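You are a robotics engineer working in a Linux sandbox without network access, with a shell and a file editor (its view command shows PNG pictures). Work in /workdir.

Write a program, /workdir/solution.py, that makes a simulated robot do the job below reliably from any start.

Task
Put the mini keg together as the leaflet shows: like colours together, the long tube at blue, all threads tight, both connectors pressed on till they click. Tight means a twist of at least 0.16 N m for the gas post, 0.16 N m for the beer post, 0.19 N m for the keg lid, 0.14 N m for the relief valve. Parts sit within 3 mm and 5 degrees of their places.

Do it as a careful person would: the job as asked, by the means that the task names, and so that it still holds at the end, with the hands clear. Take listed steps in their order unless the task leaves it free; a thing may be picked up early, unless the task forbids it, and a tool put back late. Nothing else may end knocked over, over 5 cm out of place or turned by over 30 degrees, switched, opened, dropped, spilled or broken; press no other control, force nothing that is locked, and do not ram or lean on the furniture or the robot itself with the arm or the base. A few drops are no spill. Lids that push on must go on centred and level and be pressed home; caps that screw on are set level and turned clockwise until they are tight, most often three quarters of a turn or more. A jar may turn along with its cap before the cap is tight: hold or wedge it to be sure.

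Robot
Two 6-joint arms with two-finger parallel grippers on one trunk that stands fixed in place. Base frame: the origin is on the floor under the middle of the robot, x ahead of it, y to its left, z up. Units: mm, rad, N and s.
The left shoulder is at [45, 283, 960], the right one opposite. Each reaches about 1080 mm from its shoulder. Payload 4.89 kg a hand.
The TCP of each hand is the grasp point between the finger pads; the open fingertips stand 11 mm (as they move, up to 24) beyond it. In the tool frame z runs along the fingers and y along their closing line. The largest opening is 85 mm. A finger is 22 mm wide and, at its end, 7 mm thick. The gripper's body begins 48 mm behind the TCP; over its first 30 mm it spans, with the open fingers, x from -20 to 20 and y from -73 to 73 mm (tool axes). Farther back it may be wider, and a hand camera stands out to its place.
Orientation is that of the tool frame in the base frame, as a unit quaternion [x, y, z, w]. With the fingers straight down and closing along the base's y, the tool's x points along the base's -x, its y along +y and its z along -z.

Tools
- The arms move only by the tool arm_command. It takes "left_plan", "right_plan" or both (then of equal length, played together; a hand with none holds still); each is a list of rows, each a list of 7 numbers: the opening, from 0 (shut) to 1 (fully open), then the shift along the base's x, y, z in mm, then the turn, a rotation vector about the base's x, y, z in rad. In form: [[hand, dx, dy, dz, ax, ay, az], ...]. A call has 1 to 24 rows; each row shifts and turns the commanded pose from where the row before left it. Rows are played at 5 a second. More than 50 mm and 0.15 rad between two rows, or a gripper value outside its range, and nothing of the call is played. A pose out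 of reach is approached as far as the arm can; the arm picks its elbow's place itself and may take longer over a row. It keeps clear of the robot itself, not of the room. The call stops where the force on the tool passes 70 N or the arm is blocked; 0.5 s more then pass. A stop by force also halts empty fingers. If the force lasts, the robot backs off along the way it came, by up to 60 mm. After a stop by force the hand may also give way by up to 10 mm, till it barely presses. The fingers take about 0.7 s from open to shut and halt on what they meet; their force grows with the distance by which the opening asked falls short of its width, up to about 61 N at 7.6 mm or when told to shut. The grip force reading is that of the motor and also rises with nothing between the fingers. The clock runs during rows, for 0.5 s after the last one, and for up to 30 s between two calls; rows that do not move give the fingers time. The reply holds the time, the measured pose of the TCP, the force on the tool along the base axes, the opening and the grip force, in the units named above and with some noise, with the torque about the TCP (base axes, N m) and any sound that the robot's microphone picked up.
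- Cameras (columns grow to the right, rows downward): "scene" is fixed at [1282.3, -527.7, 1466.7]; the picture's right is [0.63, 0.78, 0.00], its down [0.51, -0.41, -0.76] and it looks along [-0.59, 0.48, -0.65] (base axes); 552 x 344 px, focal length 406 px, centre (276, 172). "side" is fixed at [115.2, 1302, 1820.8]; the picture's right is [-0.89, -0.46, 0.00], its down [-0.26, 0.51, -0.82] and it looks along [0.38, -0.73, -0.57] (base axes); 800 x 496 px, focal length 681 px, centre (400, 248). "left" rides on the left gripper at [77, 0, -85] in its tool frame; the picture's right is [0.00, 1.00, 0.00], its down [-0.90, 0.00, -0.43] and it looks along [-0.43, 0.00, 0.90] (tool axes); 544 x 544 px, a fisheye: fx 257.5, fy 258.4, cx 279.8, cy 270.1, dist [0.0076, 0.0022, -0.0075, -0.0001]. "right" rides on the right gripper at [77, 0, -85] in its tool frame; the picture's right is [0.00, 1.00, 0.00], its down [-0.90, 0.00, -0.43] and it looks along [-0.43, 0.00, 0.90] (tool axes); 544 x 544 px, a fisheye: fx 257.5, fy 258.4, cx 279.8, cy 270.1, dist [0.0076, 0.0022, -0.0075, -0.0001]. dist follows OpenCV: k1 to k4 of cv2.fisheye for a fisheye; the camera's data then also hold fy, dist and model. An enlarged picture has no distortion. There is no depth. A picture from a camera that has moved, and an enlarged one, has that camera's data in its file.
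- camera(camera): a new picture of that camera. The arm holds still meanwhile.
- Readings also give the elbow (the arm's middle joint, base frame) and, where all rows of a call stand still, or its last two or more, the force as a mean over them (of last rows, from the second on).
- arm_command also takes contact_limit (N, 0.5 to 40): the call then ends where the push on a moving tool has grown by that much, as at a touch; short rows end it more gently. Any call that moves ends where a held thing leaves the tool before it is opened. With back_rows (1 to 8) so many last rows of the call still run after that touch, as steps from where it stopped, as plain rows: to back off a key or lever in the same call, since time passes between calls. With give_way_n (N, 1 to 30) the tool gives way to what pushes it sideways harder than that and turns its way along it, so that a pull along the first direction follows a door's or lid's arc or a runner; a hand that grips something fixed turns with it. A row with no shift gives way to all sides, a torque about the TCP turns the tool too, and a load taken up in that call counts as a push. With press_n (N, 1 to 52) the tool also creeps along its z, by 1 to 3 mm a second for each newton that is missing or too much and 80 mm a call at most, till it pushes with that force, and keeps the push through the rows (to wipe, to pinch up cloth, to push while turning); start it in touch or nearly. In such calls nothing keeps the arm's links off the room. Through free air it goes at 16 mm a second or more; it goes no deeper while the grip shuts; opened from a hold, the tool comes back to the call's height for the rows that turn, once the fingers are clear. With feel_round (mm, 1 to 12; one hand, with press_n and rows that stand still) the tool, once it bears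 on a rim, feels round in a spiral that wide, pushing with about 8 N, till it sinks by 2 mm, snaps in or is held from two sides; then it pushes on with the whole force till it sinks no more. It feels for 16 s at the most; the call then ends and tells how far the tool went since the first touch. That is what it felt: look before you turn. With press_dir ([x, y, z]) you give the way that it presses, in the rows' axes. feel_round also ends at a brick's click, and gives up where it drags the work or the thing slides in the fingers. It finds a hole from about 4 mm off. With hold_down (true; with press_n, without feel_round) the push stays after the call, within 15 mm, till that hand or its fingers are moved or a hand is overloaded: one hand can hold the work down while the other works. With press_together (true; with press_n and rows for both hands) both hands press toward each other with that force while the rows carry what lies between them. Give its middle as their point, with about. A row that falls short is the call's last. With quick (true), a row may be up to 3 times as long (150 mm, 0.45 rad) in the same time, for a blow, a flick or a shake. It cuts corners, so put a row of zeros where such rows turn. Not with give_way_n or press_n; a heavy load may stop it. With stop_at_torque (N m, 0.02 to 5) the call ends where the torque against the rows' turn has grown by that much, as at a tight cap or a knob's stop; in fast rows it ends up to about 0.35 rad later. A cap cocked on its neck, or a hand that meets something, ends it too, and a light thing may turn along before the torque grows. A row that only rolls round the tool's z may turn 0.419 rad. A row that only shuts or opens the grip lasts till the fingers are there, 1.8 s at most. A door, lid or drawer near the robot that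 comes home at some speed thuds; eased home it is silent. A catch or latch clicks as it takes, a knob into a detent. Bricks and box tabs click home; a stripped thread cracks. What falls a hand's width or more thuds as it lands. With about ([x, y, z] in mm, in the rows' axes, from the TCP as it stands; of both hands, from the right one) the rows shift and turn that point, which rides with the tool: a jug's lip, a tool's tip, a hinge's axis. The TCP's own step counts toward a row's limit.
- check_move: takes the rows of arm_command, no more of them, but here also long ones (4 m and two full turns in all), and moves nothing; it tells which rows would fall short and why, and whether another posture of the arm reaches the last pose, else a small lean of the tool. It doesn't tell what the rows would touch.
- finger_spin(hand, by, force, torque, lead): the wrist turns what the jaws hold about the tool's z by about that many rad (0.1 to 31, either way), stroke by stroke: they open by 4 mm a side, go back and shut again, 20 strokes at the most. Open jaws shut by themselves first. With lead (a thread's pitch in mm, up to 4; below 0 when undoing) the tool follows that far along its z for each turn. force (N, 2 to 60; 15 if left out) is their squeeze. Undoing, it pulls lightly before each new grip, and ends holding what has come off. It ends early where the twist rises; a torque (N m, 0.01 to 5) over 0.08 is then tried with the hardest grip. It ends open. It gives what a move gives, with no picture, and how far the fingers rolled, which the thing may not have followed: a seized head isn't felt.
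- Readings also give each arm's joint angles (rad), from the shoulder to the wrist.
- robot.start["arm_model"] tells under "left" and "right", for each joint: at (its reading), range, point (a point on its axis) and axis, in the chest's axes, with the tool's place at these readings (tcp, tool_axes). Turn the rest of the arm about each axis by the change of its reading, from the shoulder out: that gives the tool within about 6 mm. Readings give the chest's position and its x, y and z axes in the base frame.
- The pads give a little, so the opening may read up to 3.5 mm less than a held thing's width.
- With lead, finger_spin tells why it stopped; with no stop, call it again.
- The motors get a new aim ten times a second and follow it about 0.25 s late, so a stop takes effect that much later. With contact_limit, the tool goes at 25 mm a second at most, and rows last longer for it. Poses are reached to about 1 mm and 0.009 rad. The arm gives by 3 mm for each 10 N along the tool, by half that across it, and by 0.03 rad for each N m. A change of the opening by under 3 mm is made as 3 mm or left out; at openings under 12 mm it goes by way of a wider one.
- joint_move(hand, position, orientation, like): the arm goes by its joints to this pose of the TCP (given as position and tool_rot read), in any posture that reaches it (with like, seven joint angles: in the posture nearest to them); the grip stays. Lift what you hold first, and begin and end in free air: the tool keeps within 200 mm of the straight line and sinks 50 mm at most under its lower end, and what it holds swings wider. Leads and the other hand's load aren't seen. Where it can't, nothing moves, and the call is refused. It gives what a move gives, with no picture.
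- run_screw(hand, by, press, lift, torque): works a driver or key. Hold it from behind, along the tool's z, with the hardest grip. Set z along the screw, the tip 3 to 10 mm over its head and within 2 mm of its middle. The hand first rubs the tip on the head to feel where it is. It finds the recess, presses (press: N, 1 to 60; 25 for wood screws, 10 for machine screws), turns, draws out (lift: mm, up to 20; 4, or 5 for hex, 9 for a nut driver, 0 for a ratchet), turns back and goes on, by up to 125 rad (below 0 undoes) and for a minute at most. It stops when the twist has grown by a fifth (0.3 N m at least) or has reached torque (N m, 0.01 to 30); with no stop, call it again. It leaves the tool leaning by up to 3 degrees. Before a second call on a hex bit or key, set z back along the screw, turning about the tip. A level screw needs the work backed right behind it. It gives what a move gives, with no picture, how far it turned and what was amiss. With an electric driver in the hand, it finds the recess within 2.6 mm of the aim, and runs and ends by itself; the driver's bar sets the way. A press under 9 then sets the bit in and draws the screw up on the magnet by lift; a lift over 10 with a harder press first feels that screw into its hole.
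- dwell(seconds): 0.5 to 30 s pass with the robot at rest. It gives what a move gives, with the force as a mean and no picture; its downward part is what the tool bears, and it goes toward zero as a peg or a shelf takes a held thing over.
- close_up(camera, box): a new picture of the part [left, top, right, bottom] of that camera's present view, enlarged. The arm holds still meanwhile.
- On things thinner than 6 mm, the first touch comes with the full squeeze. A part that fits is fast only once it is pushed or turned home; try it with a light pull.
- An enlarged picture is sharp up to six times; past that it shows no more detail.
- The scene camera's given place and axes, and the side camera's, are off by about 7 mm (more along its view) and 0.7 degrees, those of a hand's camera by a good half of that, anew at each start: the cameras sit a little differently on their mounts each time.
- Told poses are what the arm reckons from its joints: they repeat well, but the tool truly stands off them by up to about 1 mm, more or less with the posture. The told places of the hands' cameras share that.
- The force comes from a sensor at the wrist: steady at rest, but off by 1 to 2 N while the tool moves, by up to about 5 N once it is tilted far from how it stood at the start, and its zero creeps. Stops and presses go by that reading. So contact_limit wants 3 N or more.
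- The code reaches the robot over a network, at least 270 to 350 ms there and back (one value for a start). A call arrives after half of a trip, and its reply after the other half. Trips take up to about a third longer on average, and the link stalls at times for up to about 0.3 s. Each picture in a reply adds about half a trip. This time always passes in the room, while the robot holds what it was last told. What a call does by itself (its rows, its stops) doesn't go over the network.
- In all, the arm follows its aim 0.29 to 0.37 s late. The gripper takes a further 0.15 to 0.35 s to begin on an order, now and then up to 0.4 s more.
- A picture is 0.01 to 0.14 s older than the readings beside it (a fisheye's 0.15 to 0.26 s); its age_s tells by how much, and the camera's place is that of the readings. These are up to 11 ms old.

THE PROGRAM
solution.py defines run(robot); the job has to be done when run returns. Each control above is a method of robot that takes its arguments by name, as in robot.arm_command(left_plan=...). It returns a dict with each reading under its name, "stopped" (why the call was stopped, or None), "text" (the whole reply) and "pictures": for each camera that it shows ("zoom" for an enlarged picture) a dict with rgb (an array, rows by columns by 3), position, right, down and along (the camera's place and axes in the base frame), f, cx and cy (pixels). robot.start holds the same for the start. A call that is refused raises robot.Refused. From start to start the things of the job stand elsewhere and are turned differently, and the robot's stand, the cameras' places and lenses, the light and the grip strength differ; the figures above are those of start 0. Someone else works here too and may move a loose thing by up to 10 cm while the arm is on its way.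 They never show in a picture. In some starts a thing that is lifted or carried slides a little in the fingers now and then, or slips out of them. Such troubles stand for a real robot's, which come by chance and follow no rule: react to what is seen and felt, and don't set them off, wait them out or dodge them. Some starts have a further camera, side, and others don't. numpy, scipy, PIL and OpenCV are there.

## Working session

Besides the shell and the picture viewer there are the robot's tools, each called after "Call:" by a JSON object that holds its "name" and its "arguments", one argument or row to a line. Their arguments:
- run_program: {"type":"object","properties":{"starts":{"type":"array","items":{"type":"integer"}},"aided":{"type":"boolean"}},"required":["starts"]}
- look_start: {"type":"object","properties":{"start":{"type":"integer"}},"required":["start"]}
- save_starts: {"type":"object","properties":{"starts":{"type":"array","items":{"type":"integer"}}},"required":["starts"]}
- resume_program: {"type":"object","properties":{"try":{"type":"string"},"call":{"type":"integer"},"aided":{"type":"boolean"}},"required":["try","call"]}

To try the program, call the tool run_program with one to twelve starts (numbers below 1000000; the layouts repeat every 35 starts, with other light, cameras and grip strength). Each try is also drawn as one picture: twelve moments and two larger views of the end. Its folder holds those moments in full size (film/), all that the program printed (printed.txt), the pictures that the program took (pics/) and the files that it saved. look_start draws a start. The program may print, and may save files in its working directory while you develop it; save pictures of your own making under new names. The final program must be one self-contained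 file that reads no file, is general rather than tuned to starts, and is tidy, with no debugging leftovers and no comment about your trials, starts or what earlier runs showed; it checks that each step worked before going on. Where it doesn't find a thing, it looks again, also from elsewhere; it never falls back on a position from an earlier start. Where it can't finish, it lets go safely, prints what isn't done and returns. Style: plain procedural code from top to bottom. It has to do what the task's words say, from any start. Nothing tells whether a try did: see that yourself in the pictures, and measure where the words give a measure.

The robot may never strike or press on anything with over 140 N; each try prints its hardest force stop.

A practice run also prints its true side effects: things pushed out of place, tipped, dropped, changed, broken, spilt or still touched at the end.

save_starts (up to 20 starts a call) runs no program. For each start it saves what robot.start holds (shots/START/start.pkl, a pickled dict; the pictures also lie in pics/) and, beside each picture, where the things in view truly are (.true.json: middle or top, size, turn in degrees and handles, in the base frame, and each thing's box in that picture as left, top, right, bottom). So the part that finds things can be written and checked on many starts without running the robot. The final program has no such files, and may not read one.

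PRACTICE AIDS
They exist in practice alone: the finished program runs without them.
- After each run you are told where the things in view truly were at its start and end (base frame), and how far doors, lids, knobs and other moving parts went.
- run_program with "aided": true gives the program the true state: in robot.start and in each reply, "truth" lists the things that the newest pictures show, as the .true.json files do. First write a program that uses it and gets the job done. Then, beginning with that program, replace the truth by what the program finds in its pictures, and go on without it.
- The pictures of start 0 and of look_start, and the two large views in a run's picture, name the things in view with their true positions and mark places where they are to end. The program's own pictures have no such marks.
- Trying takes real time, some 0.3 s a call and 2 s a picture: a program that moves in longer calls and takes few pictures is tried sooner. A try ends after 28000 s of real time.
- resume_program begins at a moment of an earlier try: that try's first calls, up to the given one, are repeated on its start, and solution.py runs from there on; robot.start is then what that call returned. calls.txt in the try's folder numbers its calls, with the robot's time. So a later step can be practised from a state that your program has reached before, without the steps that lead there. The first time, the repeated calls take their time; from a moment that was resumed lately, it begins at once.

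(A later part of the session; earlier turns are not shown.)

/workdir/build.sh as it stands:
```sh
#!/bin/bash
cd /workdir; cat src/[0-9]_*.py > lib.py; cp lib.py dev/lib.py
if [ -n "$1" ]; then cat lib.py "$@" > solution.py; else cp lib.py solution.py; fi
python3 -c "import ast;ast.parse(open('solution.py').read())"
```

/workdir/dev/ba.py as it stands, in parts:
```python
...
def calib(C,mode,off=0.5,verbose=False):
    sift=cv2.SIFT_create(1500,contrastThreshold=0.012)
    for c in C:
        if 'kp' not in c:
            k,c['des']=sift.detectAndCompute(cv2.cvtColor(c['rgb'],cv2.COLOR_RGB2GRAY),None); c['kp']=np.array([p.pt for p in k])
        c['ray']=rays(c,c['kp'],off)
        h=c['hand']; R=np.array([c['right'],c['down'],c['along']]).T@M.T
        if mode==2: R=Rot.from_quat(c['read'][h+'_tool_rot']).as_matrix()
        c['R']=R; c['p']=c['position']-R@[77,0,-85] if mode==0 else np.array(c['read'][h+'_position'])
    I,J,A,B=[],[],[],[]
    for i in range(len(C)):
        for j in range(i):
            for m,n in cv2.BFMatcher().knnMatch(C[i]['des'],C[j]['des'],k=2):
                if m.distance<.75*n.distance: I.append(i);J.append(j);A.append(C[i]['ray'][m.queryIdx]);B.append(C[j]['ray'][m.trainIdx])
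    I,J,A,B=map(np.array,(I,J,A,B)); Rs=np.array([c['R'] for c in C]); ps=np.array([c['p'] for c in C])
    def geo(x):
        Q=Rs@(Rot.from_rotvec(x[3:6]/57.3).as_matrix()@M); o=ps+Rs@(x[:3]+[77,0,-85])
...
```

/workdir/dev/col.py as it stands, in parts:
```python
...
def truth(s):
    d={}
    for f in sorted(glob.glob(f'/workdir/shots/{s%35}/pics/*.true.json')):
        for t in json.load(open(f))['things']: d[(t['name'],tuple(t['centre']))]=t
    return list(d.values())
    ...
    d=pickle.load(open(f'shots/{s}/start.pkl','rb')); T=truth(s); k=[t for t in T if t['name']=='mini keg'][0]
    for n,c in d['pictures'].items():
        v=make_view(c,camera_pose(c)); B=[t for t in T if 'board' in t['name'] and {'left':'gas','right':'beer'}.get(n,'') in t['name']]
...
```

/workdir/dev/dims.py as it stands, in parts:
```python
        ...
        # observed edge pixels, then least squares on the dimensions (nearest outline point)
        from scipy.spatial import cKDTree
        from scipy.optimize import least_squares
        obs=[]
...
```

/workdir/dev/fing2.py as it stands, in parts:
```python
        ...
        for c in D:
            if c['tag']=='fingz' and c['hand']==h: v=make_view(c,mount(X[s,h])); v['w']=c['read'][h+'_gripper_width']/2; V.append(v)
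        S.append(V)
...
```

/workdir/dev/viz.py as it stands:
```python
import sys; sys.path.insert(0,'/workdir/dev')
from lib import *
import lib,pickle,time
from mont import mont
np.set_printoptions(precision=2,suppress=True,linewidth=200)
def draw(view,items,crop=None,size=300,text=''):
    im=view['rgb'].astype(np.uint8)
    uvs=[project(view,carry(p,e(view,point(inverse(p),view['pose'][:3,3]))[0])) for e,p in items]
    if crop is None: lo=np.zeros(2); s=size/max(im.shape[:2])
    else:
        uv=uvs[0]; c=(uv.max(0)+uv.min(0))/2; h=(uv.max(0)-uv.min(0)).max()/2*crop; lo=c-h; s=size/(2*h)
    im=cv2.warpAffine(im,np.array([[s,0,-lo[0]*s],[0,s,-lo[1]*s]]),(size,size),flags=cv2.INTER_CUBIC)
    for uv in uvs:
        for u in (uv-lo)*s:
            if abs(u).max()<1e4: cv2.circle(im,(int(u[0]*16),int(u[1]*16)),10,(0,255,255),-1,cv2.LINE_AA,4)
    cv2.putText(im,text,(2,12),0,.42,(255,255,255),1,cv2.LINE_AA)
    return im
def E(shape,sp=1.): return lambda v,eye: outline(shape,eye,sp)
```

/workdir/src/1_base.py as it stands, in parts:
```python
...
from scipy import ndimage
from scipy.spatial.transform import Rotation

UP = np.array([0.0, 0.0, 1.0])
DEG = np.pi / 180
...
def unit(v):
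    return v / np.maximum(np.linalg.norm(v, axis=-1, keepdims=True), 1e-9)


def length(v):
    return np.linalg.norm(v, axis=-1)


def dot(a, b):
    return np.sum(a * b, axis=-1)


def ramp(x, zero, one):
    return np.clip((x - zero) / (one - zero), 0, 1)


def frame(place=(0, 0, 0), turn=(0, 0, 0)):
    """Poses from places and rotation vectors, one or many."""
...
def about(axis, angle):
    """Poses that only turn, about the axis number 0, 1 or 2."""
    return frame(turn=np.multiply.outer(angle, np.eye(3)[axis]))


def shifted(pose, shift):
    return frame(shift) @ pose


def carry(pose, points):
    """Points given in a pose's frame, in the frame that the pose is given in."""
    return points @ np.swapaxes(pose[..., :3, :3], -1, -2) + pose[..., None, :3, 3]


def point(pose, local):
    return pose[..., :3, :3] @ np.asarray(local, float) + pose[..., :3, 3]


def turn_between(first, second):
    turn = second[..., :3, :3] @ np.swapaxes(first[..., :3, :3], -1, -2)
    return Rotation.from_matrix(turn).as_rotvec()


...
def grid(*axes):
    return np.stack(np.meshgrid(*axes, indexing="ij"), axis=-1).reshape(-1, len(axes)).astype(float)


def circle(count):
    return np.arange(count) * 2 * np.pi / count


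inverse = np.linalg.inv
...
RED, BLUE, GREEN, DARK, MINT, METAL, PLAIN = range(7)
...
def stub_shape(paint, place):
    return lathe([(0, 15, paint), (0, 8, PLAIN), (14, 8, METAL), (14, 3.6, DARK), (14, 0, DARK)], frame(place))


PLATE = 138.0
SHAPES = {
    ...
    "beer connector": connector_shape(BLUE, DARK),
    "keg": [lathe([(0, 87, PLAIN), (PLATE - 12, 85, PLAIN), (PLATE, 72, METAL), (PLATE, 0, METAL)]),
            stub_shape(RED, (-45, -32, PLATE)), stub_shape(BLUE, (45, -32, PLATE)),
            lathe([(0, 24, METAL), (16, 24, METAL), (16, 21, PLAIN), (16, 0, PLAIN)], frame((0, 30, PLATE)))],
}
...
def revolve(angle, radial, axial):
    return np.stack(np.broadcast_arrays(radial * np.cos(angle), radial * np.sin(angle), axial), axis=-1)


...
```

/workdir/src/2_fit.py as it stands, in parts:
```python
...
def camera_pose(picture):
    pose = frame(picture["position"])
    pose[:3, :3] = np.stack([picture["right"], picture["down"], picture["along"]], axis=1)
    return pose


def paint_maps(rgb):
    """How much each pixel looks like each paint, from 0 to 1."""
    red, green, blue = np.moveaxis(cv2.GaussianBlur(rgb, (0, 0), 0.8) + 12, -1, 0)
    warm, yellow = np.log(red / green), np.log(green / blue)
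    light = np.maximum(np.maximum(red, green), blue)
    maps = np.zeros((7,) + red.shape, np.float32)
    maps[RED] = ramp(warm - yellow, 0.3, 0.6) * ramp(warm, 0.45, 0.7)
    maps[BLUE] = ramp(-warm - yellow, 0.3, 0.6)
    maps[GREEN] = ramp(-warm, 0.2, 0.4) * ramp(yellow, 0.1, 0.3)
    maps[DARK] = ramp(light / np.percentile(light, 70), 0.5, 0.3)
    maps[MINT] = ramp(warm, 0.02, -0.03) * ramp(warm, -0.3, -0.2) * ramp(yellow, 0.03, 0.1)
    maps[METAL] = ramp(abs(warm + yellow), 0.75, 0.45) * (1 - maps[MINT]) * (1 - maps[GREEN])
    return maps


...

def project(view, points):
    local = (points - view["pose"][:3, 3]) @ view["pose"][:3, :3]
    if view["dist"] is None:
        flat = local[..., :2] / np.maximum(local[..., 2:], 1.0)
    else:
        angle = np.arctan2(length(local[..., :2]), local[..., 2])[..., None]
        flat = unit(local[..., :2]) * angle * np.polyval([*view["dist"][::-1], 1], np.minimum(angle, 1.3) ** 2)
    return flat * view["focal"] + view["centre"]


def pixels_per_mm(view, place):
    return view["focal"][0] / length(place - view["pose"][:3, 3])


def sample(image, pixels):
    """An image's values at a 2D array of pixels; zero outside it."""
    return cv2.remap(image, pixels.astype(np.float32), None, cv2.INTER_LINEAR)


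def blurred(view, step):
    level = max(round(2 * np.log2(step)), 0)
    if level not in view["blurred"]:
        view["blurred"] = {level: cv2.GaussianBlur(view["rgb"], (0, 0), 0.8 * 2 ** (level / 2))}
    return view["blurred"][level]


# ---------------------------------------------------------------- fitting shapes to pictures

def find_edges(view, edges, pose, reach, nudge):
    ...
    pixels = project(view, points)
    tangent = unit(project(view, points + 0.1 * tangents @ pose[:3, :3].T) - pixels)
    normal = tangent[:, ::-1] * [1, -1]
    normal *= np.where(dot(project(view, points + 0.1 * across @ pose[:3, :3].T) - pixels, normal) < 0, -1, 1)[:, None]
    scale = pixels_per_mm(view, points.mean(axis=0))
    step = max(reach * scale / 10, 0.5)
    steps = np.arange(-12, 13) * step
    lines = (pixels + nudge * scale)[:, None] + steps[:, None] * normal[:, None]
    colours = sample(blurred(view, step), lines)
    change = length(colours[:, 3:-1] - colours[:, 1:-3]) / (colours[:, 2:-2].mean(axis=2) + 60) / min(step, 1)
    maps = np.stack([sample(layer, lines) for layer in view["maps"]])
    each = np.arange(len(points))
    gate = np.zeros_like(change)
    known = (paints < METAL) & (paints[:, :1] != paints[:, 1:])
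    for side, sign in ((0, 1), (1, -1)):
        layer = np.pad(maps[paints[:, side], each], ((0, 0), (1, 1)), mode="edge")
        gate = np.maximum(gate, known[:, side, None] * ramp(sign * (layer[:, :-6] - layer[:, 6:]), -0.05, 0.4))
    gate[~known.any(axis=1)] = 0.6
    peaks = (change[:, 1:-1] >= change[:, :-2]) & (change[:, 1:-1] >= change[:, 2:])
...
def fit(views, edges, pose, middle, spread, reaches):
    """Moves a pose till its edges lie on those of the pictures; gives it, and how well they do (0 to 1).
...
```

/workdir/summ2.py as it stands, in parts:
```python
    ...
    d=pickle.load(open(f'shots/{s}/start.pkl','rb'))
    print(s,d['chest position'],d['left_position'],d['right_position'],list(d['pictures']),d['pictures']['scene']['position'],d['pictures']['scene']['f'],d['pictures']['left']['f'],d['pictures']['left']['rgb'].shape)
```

```bash
cd /workdir
python3 - <<'E'
s=open('src/2_fit.py').read()
a=s.index('def paint_maps'); b=s.index('def project')
s=s[:a]+'''def hues(rgb):
    """Warmth (red over green) and yellowness (green over blue), which shade hardly changes."""
    return -np.diff(np.log(rgb.astype(np.float32) + 12), axis=-1)


def paint_maps(rgb, cast):
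    """How much each pixel looks like each paint, from 0 to 255."""
    smooth = cv2.GaussianBlur(rgb.astype(np.float32), (0, 0), 0.8)
    warm, yellow = np.moveaxis(hues(smooth) - np.float32(cast), -1, 0)
    light = smooth.max(axis=2)
    maps = np.zeros((7,) + light.shape, np.float32)
    maps[RED] = ramp(warm - yellow, 0.3, 0.6) * ramp(warm, 0.45, 0.7)
    maps[BLUE] = ramp(-warm - yellow, 0.3, 0.6)
    maps[GREEN] = ramp(-warm, 0.2, 0.4) * ramp(yellow, 0.1, 0.3)
    maps[DARK] = ramp(light / np.percentile(light[::4, ::4], 70), 0.5, 0.3)
    maps[MINT] = ramp(warm, 0.02, -0.03) * ramp(warm, -0.3, -0.2) * ramp(yellow, 0.03, 0.1)
    maps[METAL] = ramp(abs(warm + yellow), 0.75, 0.45) * (1 - maps[MINT]) * (1 - maps[GREEN])
    return (255 * maps).astype(np.uint8)


def make_view(picture, pose, cast=(0, 0)):
    rgb = np.ascontiguousarray(picture["rgb"], np.uint8)
    return {"rgb": rgb, "maps": paint_maps(rgb, cast), "pose": pose, "dist": picture.get("dist"),
            "focal": np.array([picture["f"], picture.get("fy", picture["f"])]),
            "centre": np.array([picture["cx"], picture["cy"]]) - 0.5, "free": np.ones(rgb.shape[:2], np.uint8)}


'''+s[b:]
a=s.index('def blurred'); b=s.index('# ---------------------------------------------------------------- fitting')
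s=s[:a]+'''def sample_blurred(image, pixels, blur):
    """Like sample, from a softened image."""
    size = np.array(image.shape[1::-1])
    low = np.clip(pixels.min(axis=(0, 1)) - 3 * blur - 1, 0, size - 2).astype(int)
    high = np.clip(pixels.max(axis=(0, 1)) + 3 * blur + 2, low + 2, size).astype(int)
    patch = image[low[1]:high[1], low[0]:high[0]].astype(np.float32)
    return cv2.remap(cv2.GaussianBlur(patch, (0, 0), blur), (pixels - low).astype(np.float32), None,
                     cv2.INTER_LINEAR, borderMode=cv2.BORDER_REPLICATE)


'''+s[b:]
s=s.replace('sample(blurred(view, step), lines)','sample_blurred(view["rgb"], lines, 0.8 * max(step, 1))').replace('for layer in view["maps"]])','for layer in view["maps"]]) / np.float32(255)')
open('src/2_fit.py','w').write(s)
s=open('src/1_base.py').read()
s=s.replace("from scipy.spatial.transform","from scipy.spatial import cKDTree\nfrom scipy.spatial.transform")
s=s.replace("(0, 15, paint), (0, 8, PLAIN), (14, 8, METAL), (14, 3.6, DARK)","(0, 16, paint), (0, 8.5, PLAIN), (14, 8.5, METAL), (14, 4, DARK)").replace("PLATE = 138.0","PLATE = 140.0").replace("45, -32","45, -35").replace("(PLATE, 72,","(PLATE, 75,").replace("(16, 24, METAL), (16, 21, PLAIN), (16, 0, PLAIN)], frame((0, 30,","(14, 24, METAL), (14, 21, PLAIN), (14, 0, PLAIN)], frame((0, 28,")
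open('src/1_base.py','w').write(s)
E
cat > src/3_robot.py <<'E'


# ---------------------------------------------------------------- the arms

HANDS = ("left", "right")
OTHER = {"left": "right", "right": "left"}
SIDE = {"left": 1, "right": -1}
UPPER_ARM, FOREARM, WRIST_OFFSET, WRIST_LINK, HAND_LENGTH = 425.0, 392.0, 134.0, 100.0, 242.0
WIDEST = 85.0
DOWNWARD = about(1, np.pi)
CAMERA_MOUNT = frame((77, 0, -85), (0, -np.arcsin(0.43), 0)) @ about(2, np.pi / 2)

cell = {}  # all that is known of the robot and the things on the table


def shoulder(hand):
    return np.add(cell["reading"]["chest position"], (60, 420 * SIDE[hand], 0))


def posture(hand, poses):
    """For tool poses: the angles pan, pitch, sway and roll, the arm's stretch, and the wrist's joints."""
    along = poses[..., :3, 2]
    centre = poses[..., :3, 3] - HAND_LENGTH * along
    way = centre - shoulder(hand)
    pan = np.arctan2(way[..., 1], way[..., 0]) + SIDE[hand] * np.arcsin(np.minimum(WRIST_OFFSET / length(way[..., :2]), 1))
    out, left = revolve(pan, 1, 0), revolve(pan + np.pi / 2, 1, 0)
    link = unit(np.cross(along, left))
    angles = np.stack([pan, -np.arctan2(link[..., 2], dot(link, out)), np.arcsin(np.clip(dot(along, left), -1, 1)),
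                       np.arctan2(dot(link, poses[..., :3, 1]), -dot(link, poses[..., :3, 0]))], axis=-1)
    bend = centre - WRIST_LINK * link
    forearm_end = bend + SIDE[hand] * WRIST_OFFSET * left
    return angles, length(forearm_end - shoulder(hand)), np.stack([centre, bend, forearm_end], axis=-2)


def strain(hand, poses):
    """How near poses are to the arm's limits: 0 when easy, 1 or more when out of reach."""
    angles, stretch, _ = posture(hand, poses)
    pan, pitch, sway, roll = np.moveaxis(angles, -1, 0)
    return np.max([0 * pan, (stretch - 760) / 50, (380 - stretch) / 100, (pitch - 0.7) / 0.4, (-pitch - 1.2) / 0.4,
                   (abs(sway) - 0.8) / 0.35, (abs(roll) - 2.5) / 0.35, (abs(pan) - 1.7) / 0.3], axis=0)


def fingertip(opening):
    """How far the fingertips stand beyond the TCP."""
    return np.sqrt(55.1 ** 2 - (opening / 2 - 6.6) ** 2) - 30.3


def hand_balls(opening):
    """Balls that fill the hand, in the tool frame: rows of x, y, z and radius."""
    half, tip = opening / 2, fingertip(opening)
    finger = np.concatenate([grid((-7.7, -2.6, 2.6, 7.7), [half + 3.3], tip - np.linspace(3.3, 34, 6), [3.3]),
                             grid((-3, 3), [half + 7], tip - np.array([17, 23]), [5]),
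                             grid((-2, 2), [half + 8], tip - np.array([30, 37]), [7]),
                             grid((-8, 8), [half + 12], [tip - 48], [11]),
                             grid((-7, 7), [half + 17], [tip - 62], [14]),
                             grid((-3, 3), [half / 2 + 32], [tip - 82], [19]),
                             [(0, 18, -70, 24)]])
    body = [(0, 0, -115, 48), (0, 0, -160, 50), (0, 0, -200, 50), (80, 0, -92, 30), (50, 0, -115, 32)]
    return np.concatenate([finger, finger * [1, -1, 1, 1], body])


# ---------------------------------------------------------------- keeping clear

BOARD_SIZE = np.array([260.0, 160.0, 9.0])


def on_board(board, points):
    """How far inside a board's rim points are, seen from above; below zero outside it."""
    local = (points - board[:3, 3]) @ board[:3, :2]
    return np.min(BOARD_SIZE[:2] / 2 - abs(local), axis=-1)


def ground(points, radius=0.0):
    """The height of the table or board under points."""
    raised = np.zeros(np.shape(points)[:-1], bool)
    for board in cell["boards"]:
        raised = raised | (on_board(board, points) > -radius)
    return cell["table"] + BOARD_SIZE[2] * raised


def obstacles(hand, without=()):
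    """A search tree of points on everything that a hand has to keep off."""
    idle = tool_pose(OTHER[hand])
    column = revolve(circle(16)[:, None], 120, np.arange(-30, 330, 40)).reshape(-1, 3)
    clouds = [column + idle[:3, 3], column + posture(OTHER[hand], idle)[2][1] - 60 * UP] + cell["fixtures"]
    clouds += [carry(thing["pose"], thing["cloud"]) for name, thing in cell["things"].items()
               if name not in without and name != cell["held"] and thing["pose"] is not None]
    return cKDTree(np.concatenate(clouds), balanced_tree=False)


def clearance(hand, poses, opening, tree, floor=True):
    """For each tool pose, the gap left by hand, wrist and load; at most 40 mm."""
    balls = hand_balls(opening)
    if cell["held"]:
        thing = cell["things"][cell["held"]]
        load = carry(thing["grip"], thing["cloud"][::6])
        balls = np.concatenate([balls, np.column_stack([load, np.zeros(len(load))])])
    return ball_clearance(hand, poses, balls, tree, floor)


def ball_clearance(hand, poses, balls, tree, floor):
    centres = np.concatenate([carry(poses, balls[:, :3]), posture(hand, poses)[2]], axis=-2)
    radii = np.concatenate([balls[:, 3], (72, 72, 72)])
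    gaps = np.full(centres.shape[:-1], 40.0)
    for group in (radii < 10, radii >= 10):
        gaps[..., group] = tree.query(centres[..., group, :], distance_upper_bound=radii[group].max() + 40)[0] - radii[group]
    above = centres[..., 2] - radii - ground(centres, radii)
    return np.minimum(np.minimum(gaps, np.where(floor | (radii >= 10), above, 40)).min(axis=-1), 40)


# ---------------------------------------------------------------- moving

def tool_pose(hand):
    reading = cell["reading"]
    return frame(reading[hand + "_position"], Rotation.from_quat(reading[hand + "_tool_rot"]).as_rotvec())


def jaw_gap(hand):
    return cell["reading"][hand + "_gripper_width"]


def between(hand, start, goal, shift=40.0, turn=0.14):
    """Poses from one to another, in a straight line, with the wrist's joints turning evenly."""
    angles = posture(hand, np.stack([start, goal]))[0]
    count = int(max(length(goal[:3, 3] - start[:3, 3]) / shift, length(turn_between(start, goal)) / turn)) + 1
    while True:
        steps = np.linspace(angles[0], angles[1], count + 1)
        poses = frame(np.linspace(start[:3, 3], goal[:3, 3], count + 1),
                      Rotation.from_euler("ZYX", steps[:, :3]).as_rotvec()) @ DOWNWARD @ about(2, steps[:, 3])
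        if length(turn_between(poses[:-1], poses[1:])).max() <= turn:
            return poses
        count += 1


def play(hand, steps, **options):
    """Plays rows of shifts and turns; tells why they were stopped, or None."""
    rows = [[cell["opening"][hand] / WIDEST] + [float(value) for value in step] for step in steps]
    for first in range(0, len(rows), 24):
        cell["reading"] = cell["robot"].arm_command(**{hand + "_plan": rows[first:first + 24]}, **options)
        if cell["reading"]["stopped"]:
            break
    return cell["reading"]["stopped"]


def move(hand, *goals, speed=40.0, rest=0, **options):
    """Moves through poses by `speed` mm a row, then stands for `rest` rows."""
    steps = []
    for start, goal in zip((tool_pose(hand),) + goals, goals):
        poses = between(hand, start, goal, speed)
        steps += [np.zeros(6)] * bool(steps)
        steps += list(np.column_stack([np.diff(poses[:, :3, 3], axis=0), turn_between(poses[:-1], poses[1:])]))
    return play(hand, steps + [np.zeros(6)] * rest, **options)


def set_jaws(hand, opening):
    cell["opening"][hand] = float(np.clip(opening, 0, WIDEST))
    play(hand, np.zeros((3, 6)))


def route(hand, goal, tree):
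    """Corner poses of a free way to a goal, or None."""
    start = tool_pose(hand)
    opening = max(jaw_gap(hand), cell["opening"][hand])
    margins = np.minimum(clearance(hand, np.stack([start, goal]), opening, tree) - 2, 22)
    lowest = min(start[2, 3], goal[2, 3])
    for height, pull in [(0, 0)] + list(itertools.product(np.arange(lowest + 40, cell["table"] + 480, 50), (0, 60, 150))):
        corners = [goal]
        if height:
            corners = [shifted(end, max(height - end[2, 3], 0) * UP + pull * unit((shoulder(hand) - end[:3, 3]) * (1, 1, 0)))
                       for end in (start, goal) if pull or height > end[2, 3]] + corners
        poses = np.concatenate([between(hand, a, b, 15, 0.12) for a, b in zip([start] + corners, corners)])
        if strain(hand, poses).max() > max(1.05, strain(hand, start) + 0.01):
            continue
        gone = np.cumsum(np.append(0, length(np.diff(point(poses, (80, 0, 0)), axis=0))))
        needed = np.minimum(np.minimum(margins[0] + 0.15 * gone, margins[1] + 0.15 * (gone[-1] - gone)), 22)
        if np.all(clearance(hand, poses, opening, tree) >= needed):
            return corners
    return None


def park(hand):
    home = frame(shoulder(hand) + (380, 20 * SIDE[hand], 150)) @ DOWNWARD
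    if length(tool_pose(hand)[:3, 3] - home[:3, 3]) > 10:
        move(hand, *(route(hand, home, obstacles(hand)) or [shifted(tool_pose(hand), 100 * UP), home]))


def travel(hand, goal, rest=0):
    """Takes the hand round all obstacles to a pose; tells whether it got there."""
    park(OTHER[hand])
    corners = route(hand, goal, obstacles(hand))
    if corners is None:
        return False
    move(hand, *corners, speed=32 if cell["held"] else 48, rest=rest)
    reached = tool_pose(hand)
    return length(reached[:3, 3] - goal[:3, 3]) < 5 and length(turn_between(reached, goal)) < 0.03


# ---------------------------------------------------------------- looking

def snapshot(hand, target, radius):
    """An enlarged picture, by a hand's camera, of what lies within a radius of a point."""
    tool, lens = tool_pose(hand), cell["lens"][hand]
    lens["pose"] = tool @ cell["mount"][hand]
    size = np.array(lens["rgb"].shape[1::-1])
    half = np.clip(radius * pixels_per_mm(lens, target), size[0] / 12, size[0] / 3)
    middle = np.clip(project(lens, target), half, size - half)
    box = [int(value) for value in (*(middle - half), *(middle + half))]
    picture = cell["robot"].close_up(camera=hand, box=box)["pictures"]["zoom"]
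    aim = inverse(tool @ CAMERA_MOUNT) @ camera_pose(picture)
    aim[:3, 3] = 0
    view = make_view(picture, lens["pose"] @ aim, cell["cast"][hand])
    view.update(hand=hand, tool=tool, opening=jaw_gap(hand))
    balls = hand_balls(view["opening"])
    for *centre, size in balls[balls[:, 2] > -80]:
        centre = point(tool, centre)
        depth = dot(centre - view["pose"][:3, 3], view["pose"][:3, 2])
        cv2.circle(view["free"], [int(v) for v in project(view, centre)], int((size + 0.5) * view["focal"][0] / depth), 0, -1)
    return view


def pad_edges(view, eye):
    """The straight edges of the finger pads, in the tool frame, in the form that outline gives."""
    half, tip = view["opening"] / 2, fingertip(view["opening"])
    ends = np.array([[(-10.9, 0, -5), (-10.9, 0, -36)], [(-6, 0, 0), (6, 0, 0)], [(10.9, 6.6, -5), (10.9, 6.6, -36)],
                     [(10.9, 1.4, -5), (10.9, 1.4, -36)], [(10.05, 1, -2.3), (10.05, 5.6, -2.3)],
                     [(10.9, 2.5, -37.3), (10.9, 6, -37.3)], [(-10.9, 0.5, -37.3), (-10.9, 3, -37.3)]]) + (0, half, tip)
    ends = np.concatenate([ends, ends * (1, -1, 1)])
    points = np.linspace(ends[:, 0], ends[:, 1], 10, axis=1).reshape(-1, 3)
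    tangents = np.repeat(unit(ends[:, 1] - ends[:, 0]), 10, axis=0)
    return points, tangents, unit(np.cross(tangents, eye - points)), np.full((len(points), 2), PLAIN)


def find_pads(views):
    """The tool's pose as pictures of its fingers show it, and how well it fits."""
    middle, spread = np.array([0, 0, 5.0]), np.array([8, 8, 8, 0.008, 0.008, 0.008])
    guesses = views[0]["tool"] @ frame(grid((-6, 0, 6), (-6, 0, 6), (-7, 0, 7)) @ CAMERA_MOUNT[:3, :3].T)
    rough = max((fit(views, pad_edges, guess, middle, spread, (4, 2, 1)) for guess in guesses), key=lambda found: found[1])
    return fit(views, pad_edges, rough[0], middle, 3 * spread, (1, 0.7, 0.7))


def calibrate(hand):
    """Finds how the camera truly sits on its hand, from pictures of the fingers."""
    views = []
    for opening in (17, WIDEST):
        set_jaws(hand, opening)
        play(hand, np.zeros((2, 6)))
        views.append(snapshot(hand, point(tool_pose(hand), (0, 0, 0)), 55))
    for view in views:
        view["pose"] = views[0]["tool"] @ inverse(view["tool"]) @ view["pose"]
    seen, match = find_pads(views)
    if match > 0.2:
        cell["mount"][hand] = inverse(seen) @ views[0]["tool"] @ cell["mount"][hand]
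    return match > 0.2


def viewpoints(hand, target, distance, wish):
    """Tool poses from which the hand's camera sees a point, best first; wish prices the ways of looking."""
    turns = grid(circle(18), np.array([-15, 0, 15, 30, 45]) * DEG, np.array([-25, 0, 25]) * DEG)
    poses = about(2, turns[:, 0]) @ about(1, turns[:, 1]) @ about(0, turns[:, 2]) @ DOWNWARD
    sight = point(about(1, -(18 if distance < 250 else 5) * DEG), UP)
    poses = frame(target) @ poses @ frame(-cell["mount"][hand][:3, 3] - distance * sight)
    poses = poses[strain(hand, poses) < 0.95]
    ways = poses[:, :3, :3] @ sight
    swing = abs(posture(hand, poses)[0] - posture(hand, tool_pose(hand))[0])[:, 1:].sum(axis=1)
    order = np.argsort(wish(ways) + 0.08 * swing + 0.2 * strain(hand, poses))
    tree = obstacles(hand)
    for pose, way in zip(poses[order], ways[order]):
        line_of_sight = target - np.outer(np.arange(50, distance, 10), way)
        if clearance(hand, pose, WIDEST, tree) > 20 and tree.query(line_of_sight)[0].min() > 18:
            yield pose


def look(hand, target, distance, radius, others=(), slant=20 * DEG):
    """Pictures a point from above, at a slant and from another side than the other views; None if it can't."""
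    def wish(ways):
        price = abs(np.arccos(-ways[:, 2]) - slant)
        for view in others:
            price += 2 * np.maximum(2 * slant - length(ways - unit(target - view["pose"][:3, 3])), 0)
        return price

    for pose in itertools.islice(viewpoints(hand, target, distance, wish), 4):
        if travel(hand, pose, rest=2):
            return snapshot(hand, target, radius)
    return None


def nearest_hand(place):
    return min(HANDS, key=lambda hand: length(place - shoulder(hand)))


def set_up(robot):
    cell.update(robot=robot, reading=robot.start, table=740.0, boards=[], fixtures=[], things={}, held=None,
                opening={hand: WIDEST for hand in HANDS}, mount={hand: CAMERA_MOUNT for hand in HANDS},
                cast={hand: np.zeros(2) for hand in HANDS},
                lens={hand: make_view(robot.start["pictures"][hand], None) for hand in HANDS})
E
cat > src/4_find.py <<'E'


# ---------------------------------------------------------------- finding the boards and the keg

def floor_plan(xs, ys, height):
    return grid(xs, ys, [height]).reshape(len(xs), len(ys), 3)


def guess_boards(pictures):
    """Rough poses of the boards: pale green oblongs with wood all round them."""
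    step = 6
    plan = floor_plan(np.arange(0, 1300, step), np.arange(-1100, 1100, step), cell["table"] + BOARD_SIZE[2])
    wood, pale = np.zeros((2,) + plan.shape[:2], np.float32)
    for picture in pictures.values():
        view = make_view(picture, camera_pose(picture))
        colours = sample(cv2.GaussianBlur(view["rgb"], (0, 0), 0.8), project(view, plan))
        warm, yellow = np.moveaxis(hues(colours), -1, 0)
        wood = np.maximum(wood, ramp(warm, 0.1, 0.17) * ramp(yellow, 0.18, 0.28) * (colours[..., 0] > 70))
        pale = np.maximum(pale, ramp(warm, 0.09, 0.04) * ramp(yellow - warm, 0.02, 0.1) * (colours[..., 1] > 110))
    cells = floor_plan(np.arange(-35, 36) * step, np.arange(-35, 36) * step, 0)
    turns = circle(72)[:36]
    scores = []
    for turn in turns:
        depth = on_board(about(2, turn), cells)
        within, around = depth > 0, (depth < -5) & (depth > -40)
        scores.append(cv2.filter2D(np.float32(pale * (1 - wood)), -1, within / within.sum())
                      * cv2.filter2D(np.float32(wood), -1, around / around.sum()))
    scores = np.array(scores)
    boards = []
    while len(boards) < 2 and scores.max() > 0.35:
        turn, row, column = np.unravel_index(scores.argmax(), scores.shape)
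        boards.append(frame(plan[row, column], turns[turn] * UP))
        cell.setdefault("dbg", []).append(round(float(scores.max()), 2))
        scores[:, abs(length(plan - plan[row, column]) - 600) > 300] = 0
    return boards
E
./build.sh; cat > dev/t1.py <<'E'
from col import *
for s in range(35):
    d=pickle.load(open(f'shots/{s}/start.pkl','rb')); T=truth(s); cell.clear(); cell['table']=740.
    P=dict(d['pictures']); P.pop('side'); B=guess_boards(P)
    k=np.array([t for t in T if t['name']=='mini keg'][0]['centre'])
    print(s,cell.get('dbg'),[int(min(length(b[:2,3]-t['centre'][:2]) for b in B)) for t in T if 'board' in t['name'] and B],int(length(np.mean([b[:2,3] for b in B],0)-k[:2])),end=' | ')
E
time python3 dev/t1.py
```

```text
0 [0.94, 0.9] [9, 6] 23 | 1 [0.83, 0.83] [7, 2] 22 | 2 [0.88, 0.87] [7, 15] 25 | 3 [0.92, 0.91] [15, 7] 39 | 4 [0.85, 0.8] [] 33 | 5 [0.89, 0.87] [19, 15] 81 | 6 [0.91, 0.89] [12, 6] 48 | 7 [0.93, 0.9] [7, 4] 21 | 8 [0.81, 0.77] [11] 44 | 9 [0.88, 0.87] [9, 5] 20 | 10 [0.87, 0.85] [7, 11] 46 | 11 [0.93, 0.89] [9] 39 | 12 [0.84, 0.79] [14, 5] 71 | 13 [0.9, 0.87] [8, 6] 67 | 14 [0.85, 0.83] [8] 30 | 15 [0.88, 0.84] [13] 52 | 16 [0.92, 0.9] [6] 47 | 17 [0.91, 0.84] [8] 13 | 18 [0.89, 0.82] [6, 9] 81 | 19 [0.94, 0.9] [2, 14] 36 | 20 [0.93, 0.92] [2, 2] 31 | 21 [0.92, 0.91] [7, 1] 25 | 22 [0.85, 0.8] [3] 52 | 23 [0.86, 0.81] [13] 23 | 24 [0.88, 0.81] [0, 6] 56 | 25 [0.89, 0.81] [18, 6] 15 | 26 [0.89, 0.81] [10] 31 | 27 [0.81, 0.8] [3, 9] 15 | 28 [0.85, 0.79] [19, 2] 10 | 29 [0.89, 0.84] [18] 59 | 30 [0.88, 0.86] [3] 32 | 31 [0.79, 0.78] [11] 72 | 32 [0.86, 0.83] [10] 27 | 33 [0.81, 0.73] [6, 2] 113 | 34 [0.89, 0.88] [6, 1] 44 | 
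real	0m13.513s
user	0m13.418s
sys	0m0.316s
```

```bash
cd /workdir && ls && cat build.sh && wc -l src/*.py
```

```text
build.sh
dev
lib.py
mont.py
pics
runs
shots
solution.py
src
start0
summ.py
summ2.py
#!/bin/bash
cd /workdir; cat src/[0-9]_*.py > lib.py; cp lib.py dev/lib.py
if [ -n "$1" ]; then cat lib.py "$@" > solution.py; else cp lib.py solution.py; fi
python3 -c "import ast;ast.parse(open('solution.py').read())"
  226 src/1_base.py
  138 src/2_fit.py
  295 src/3_robot.py
   35 src/4_find.py
  694 total
```

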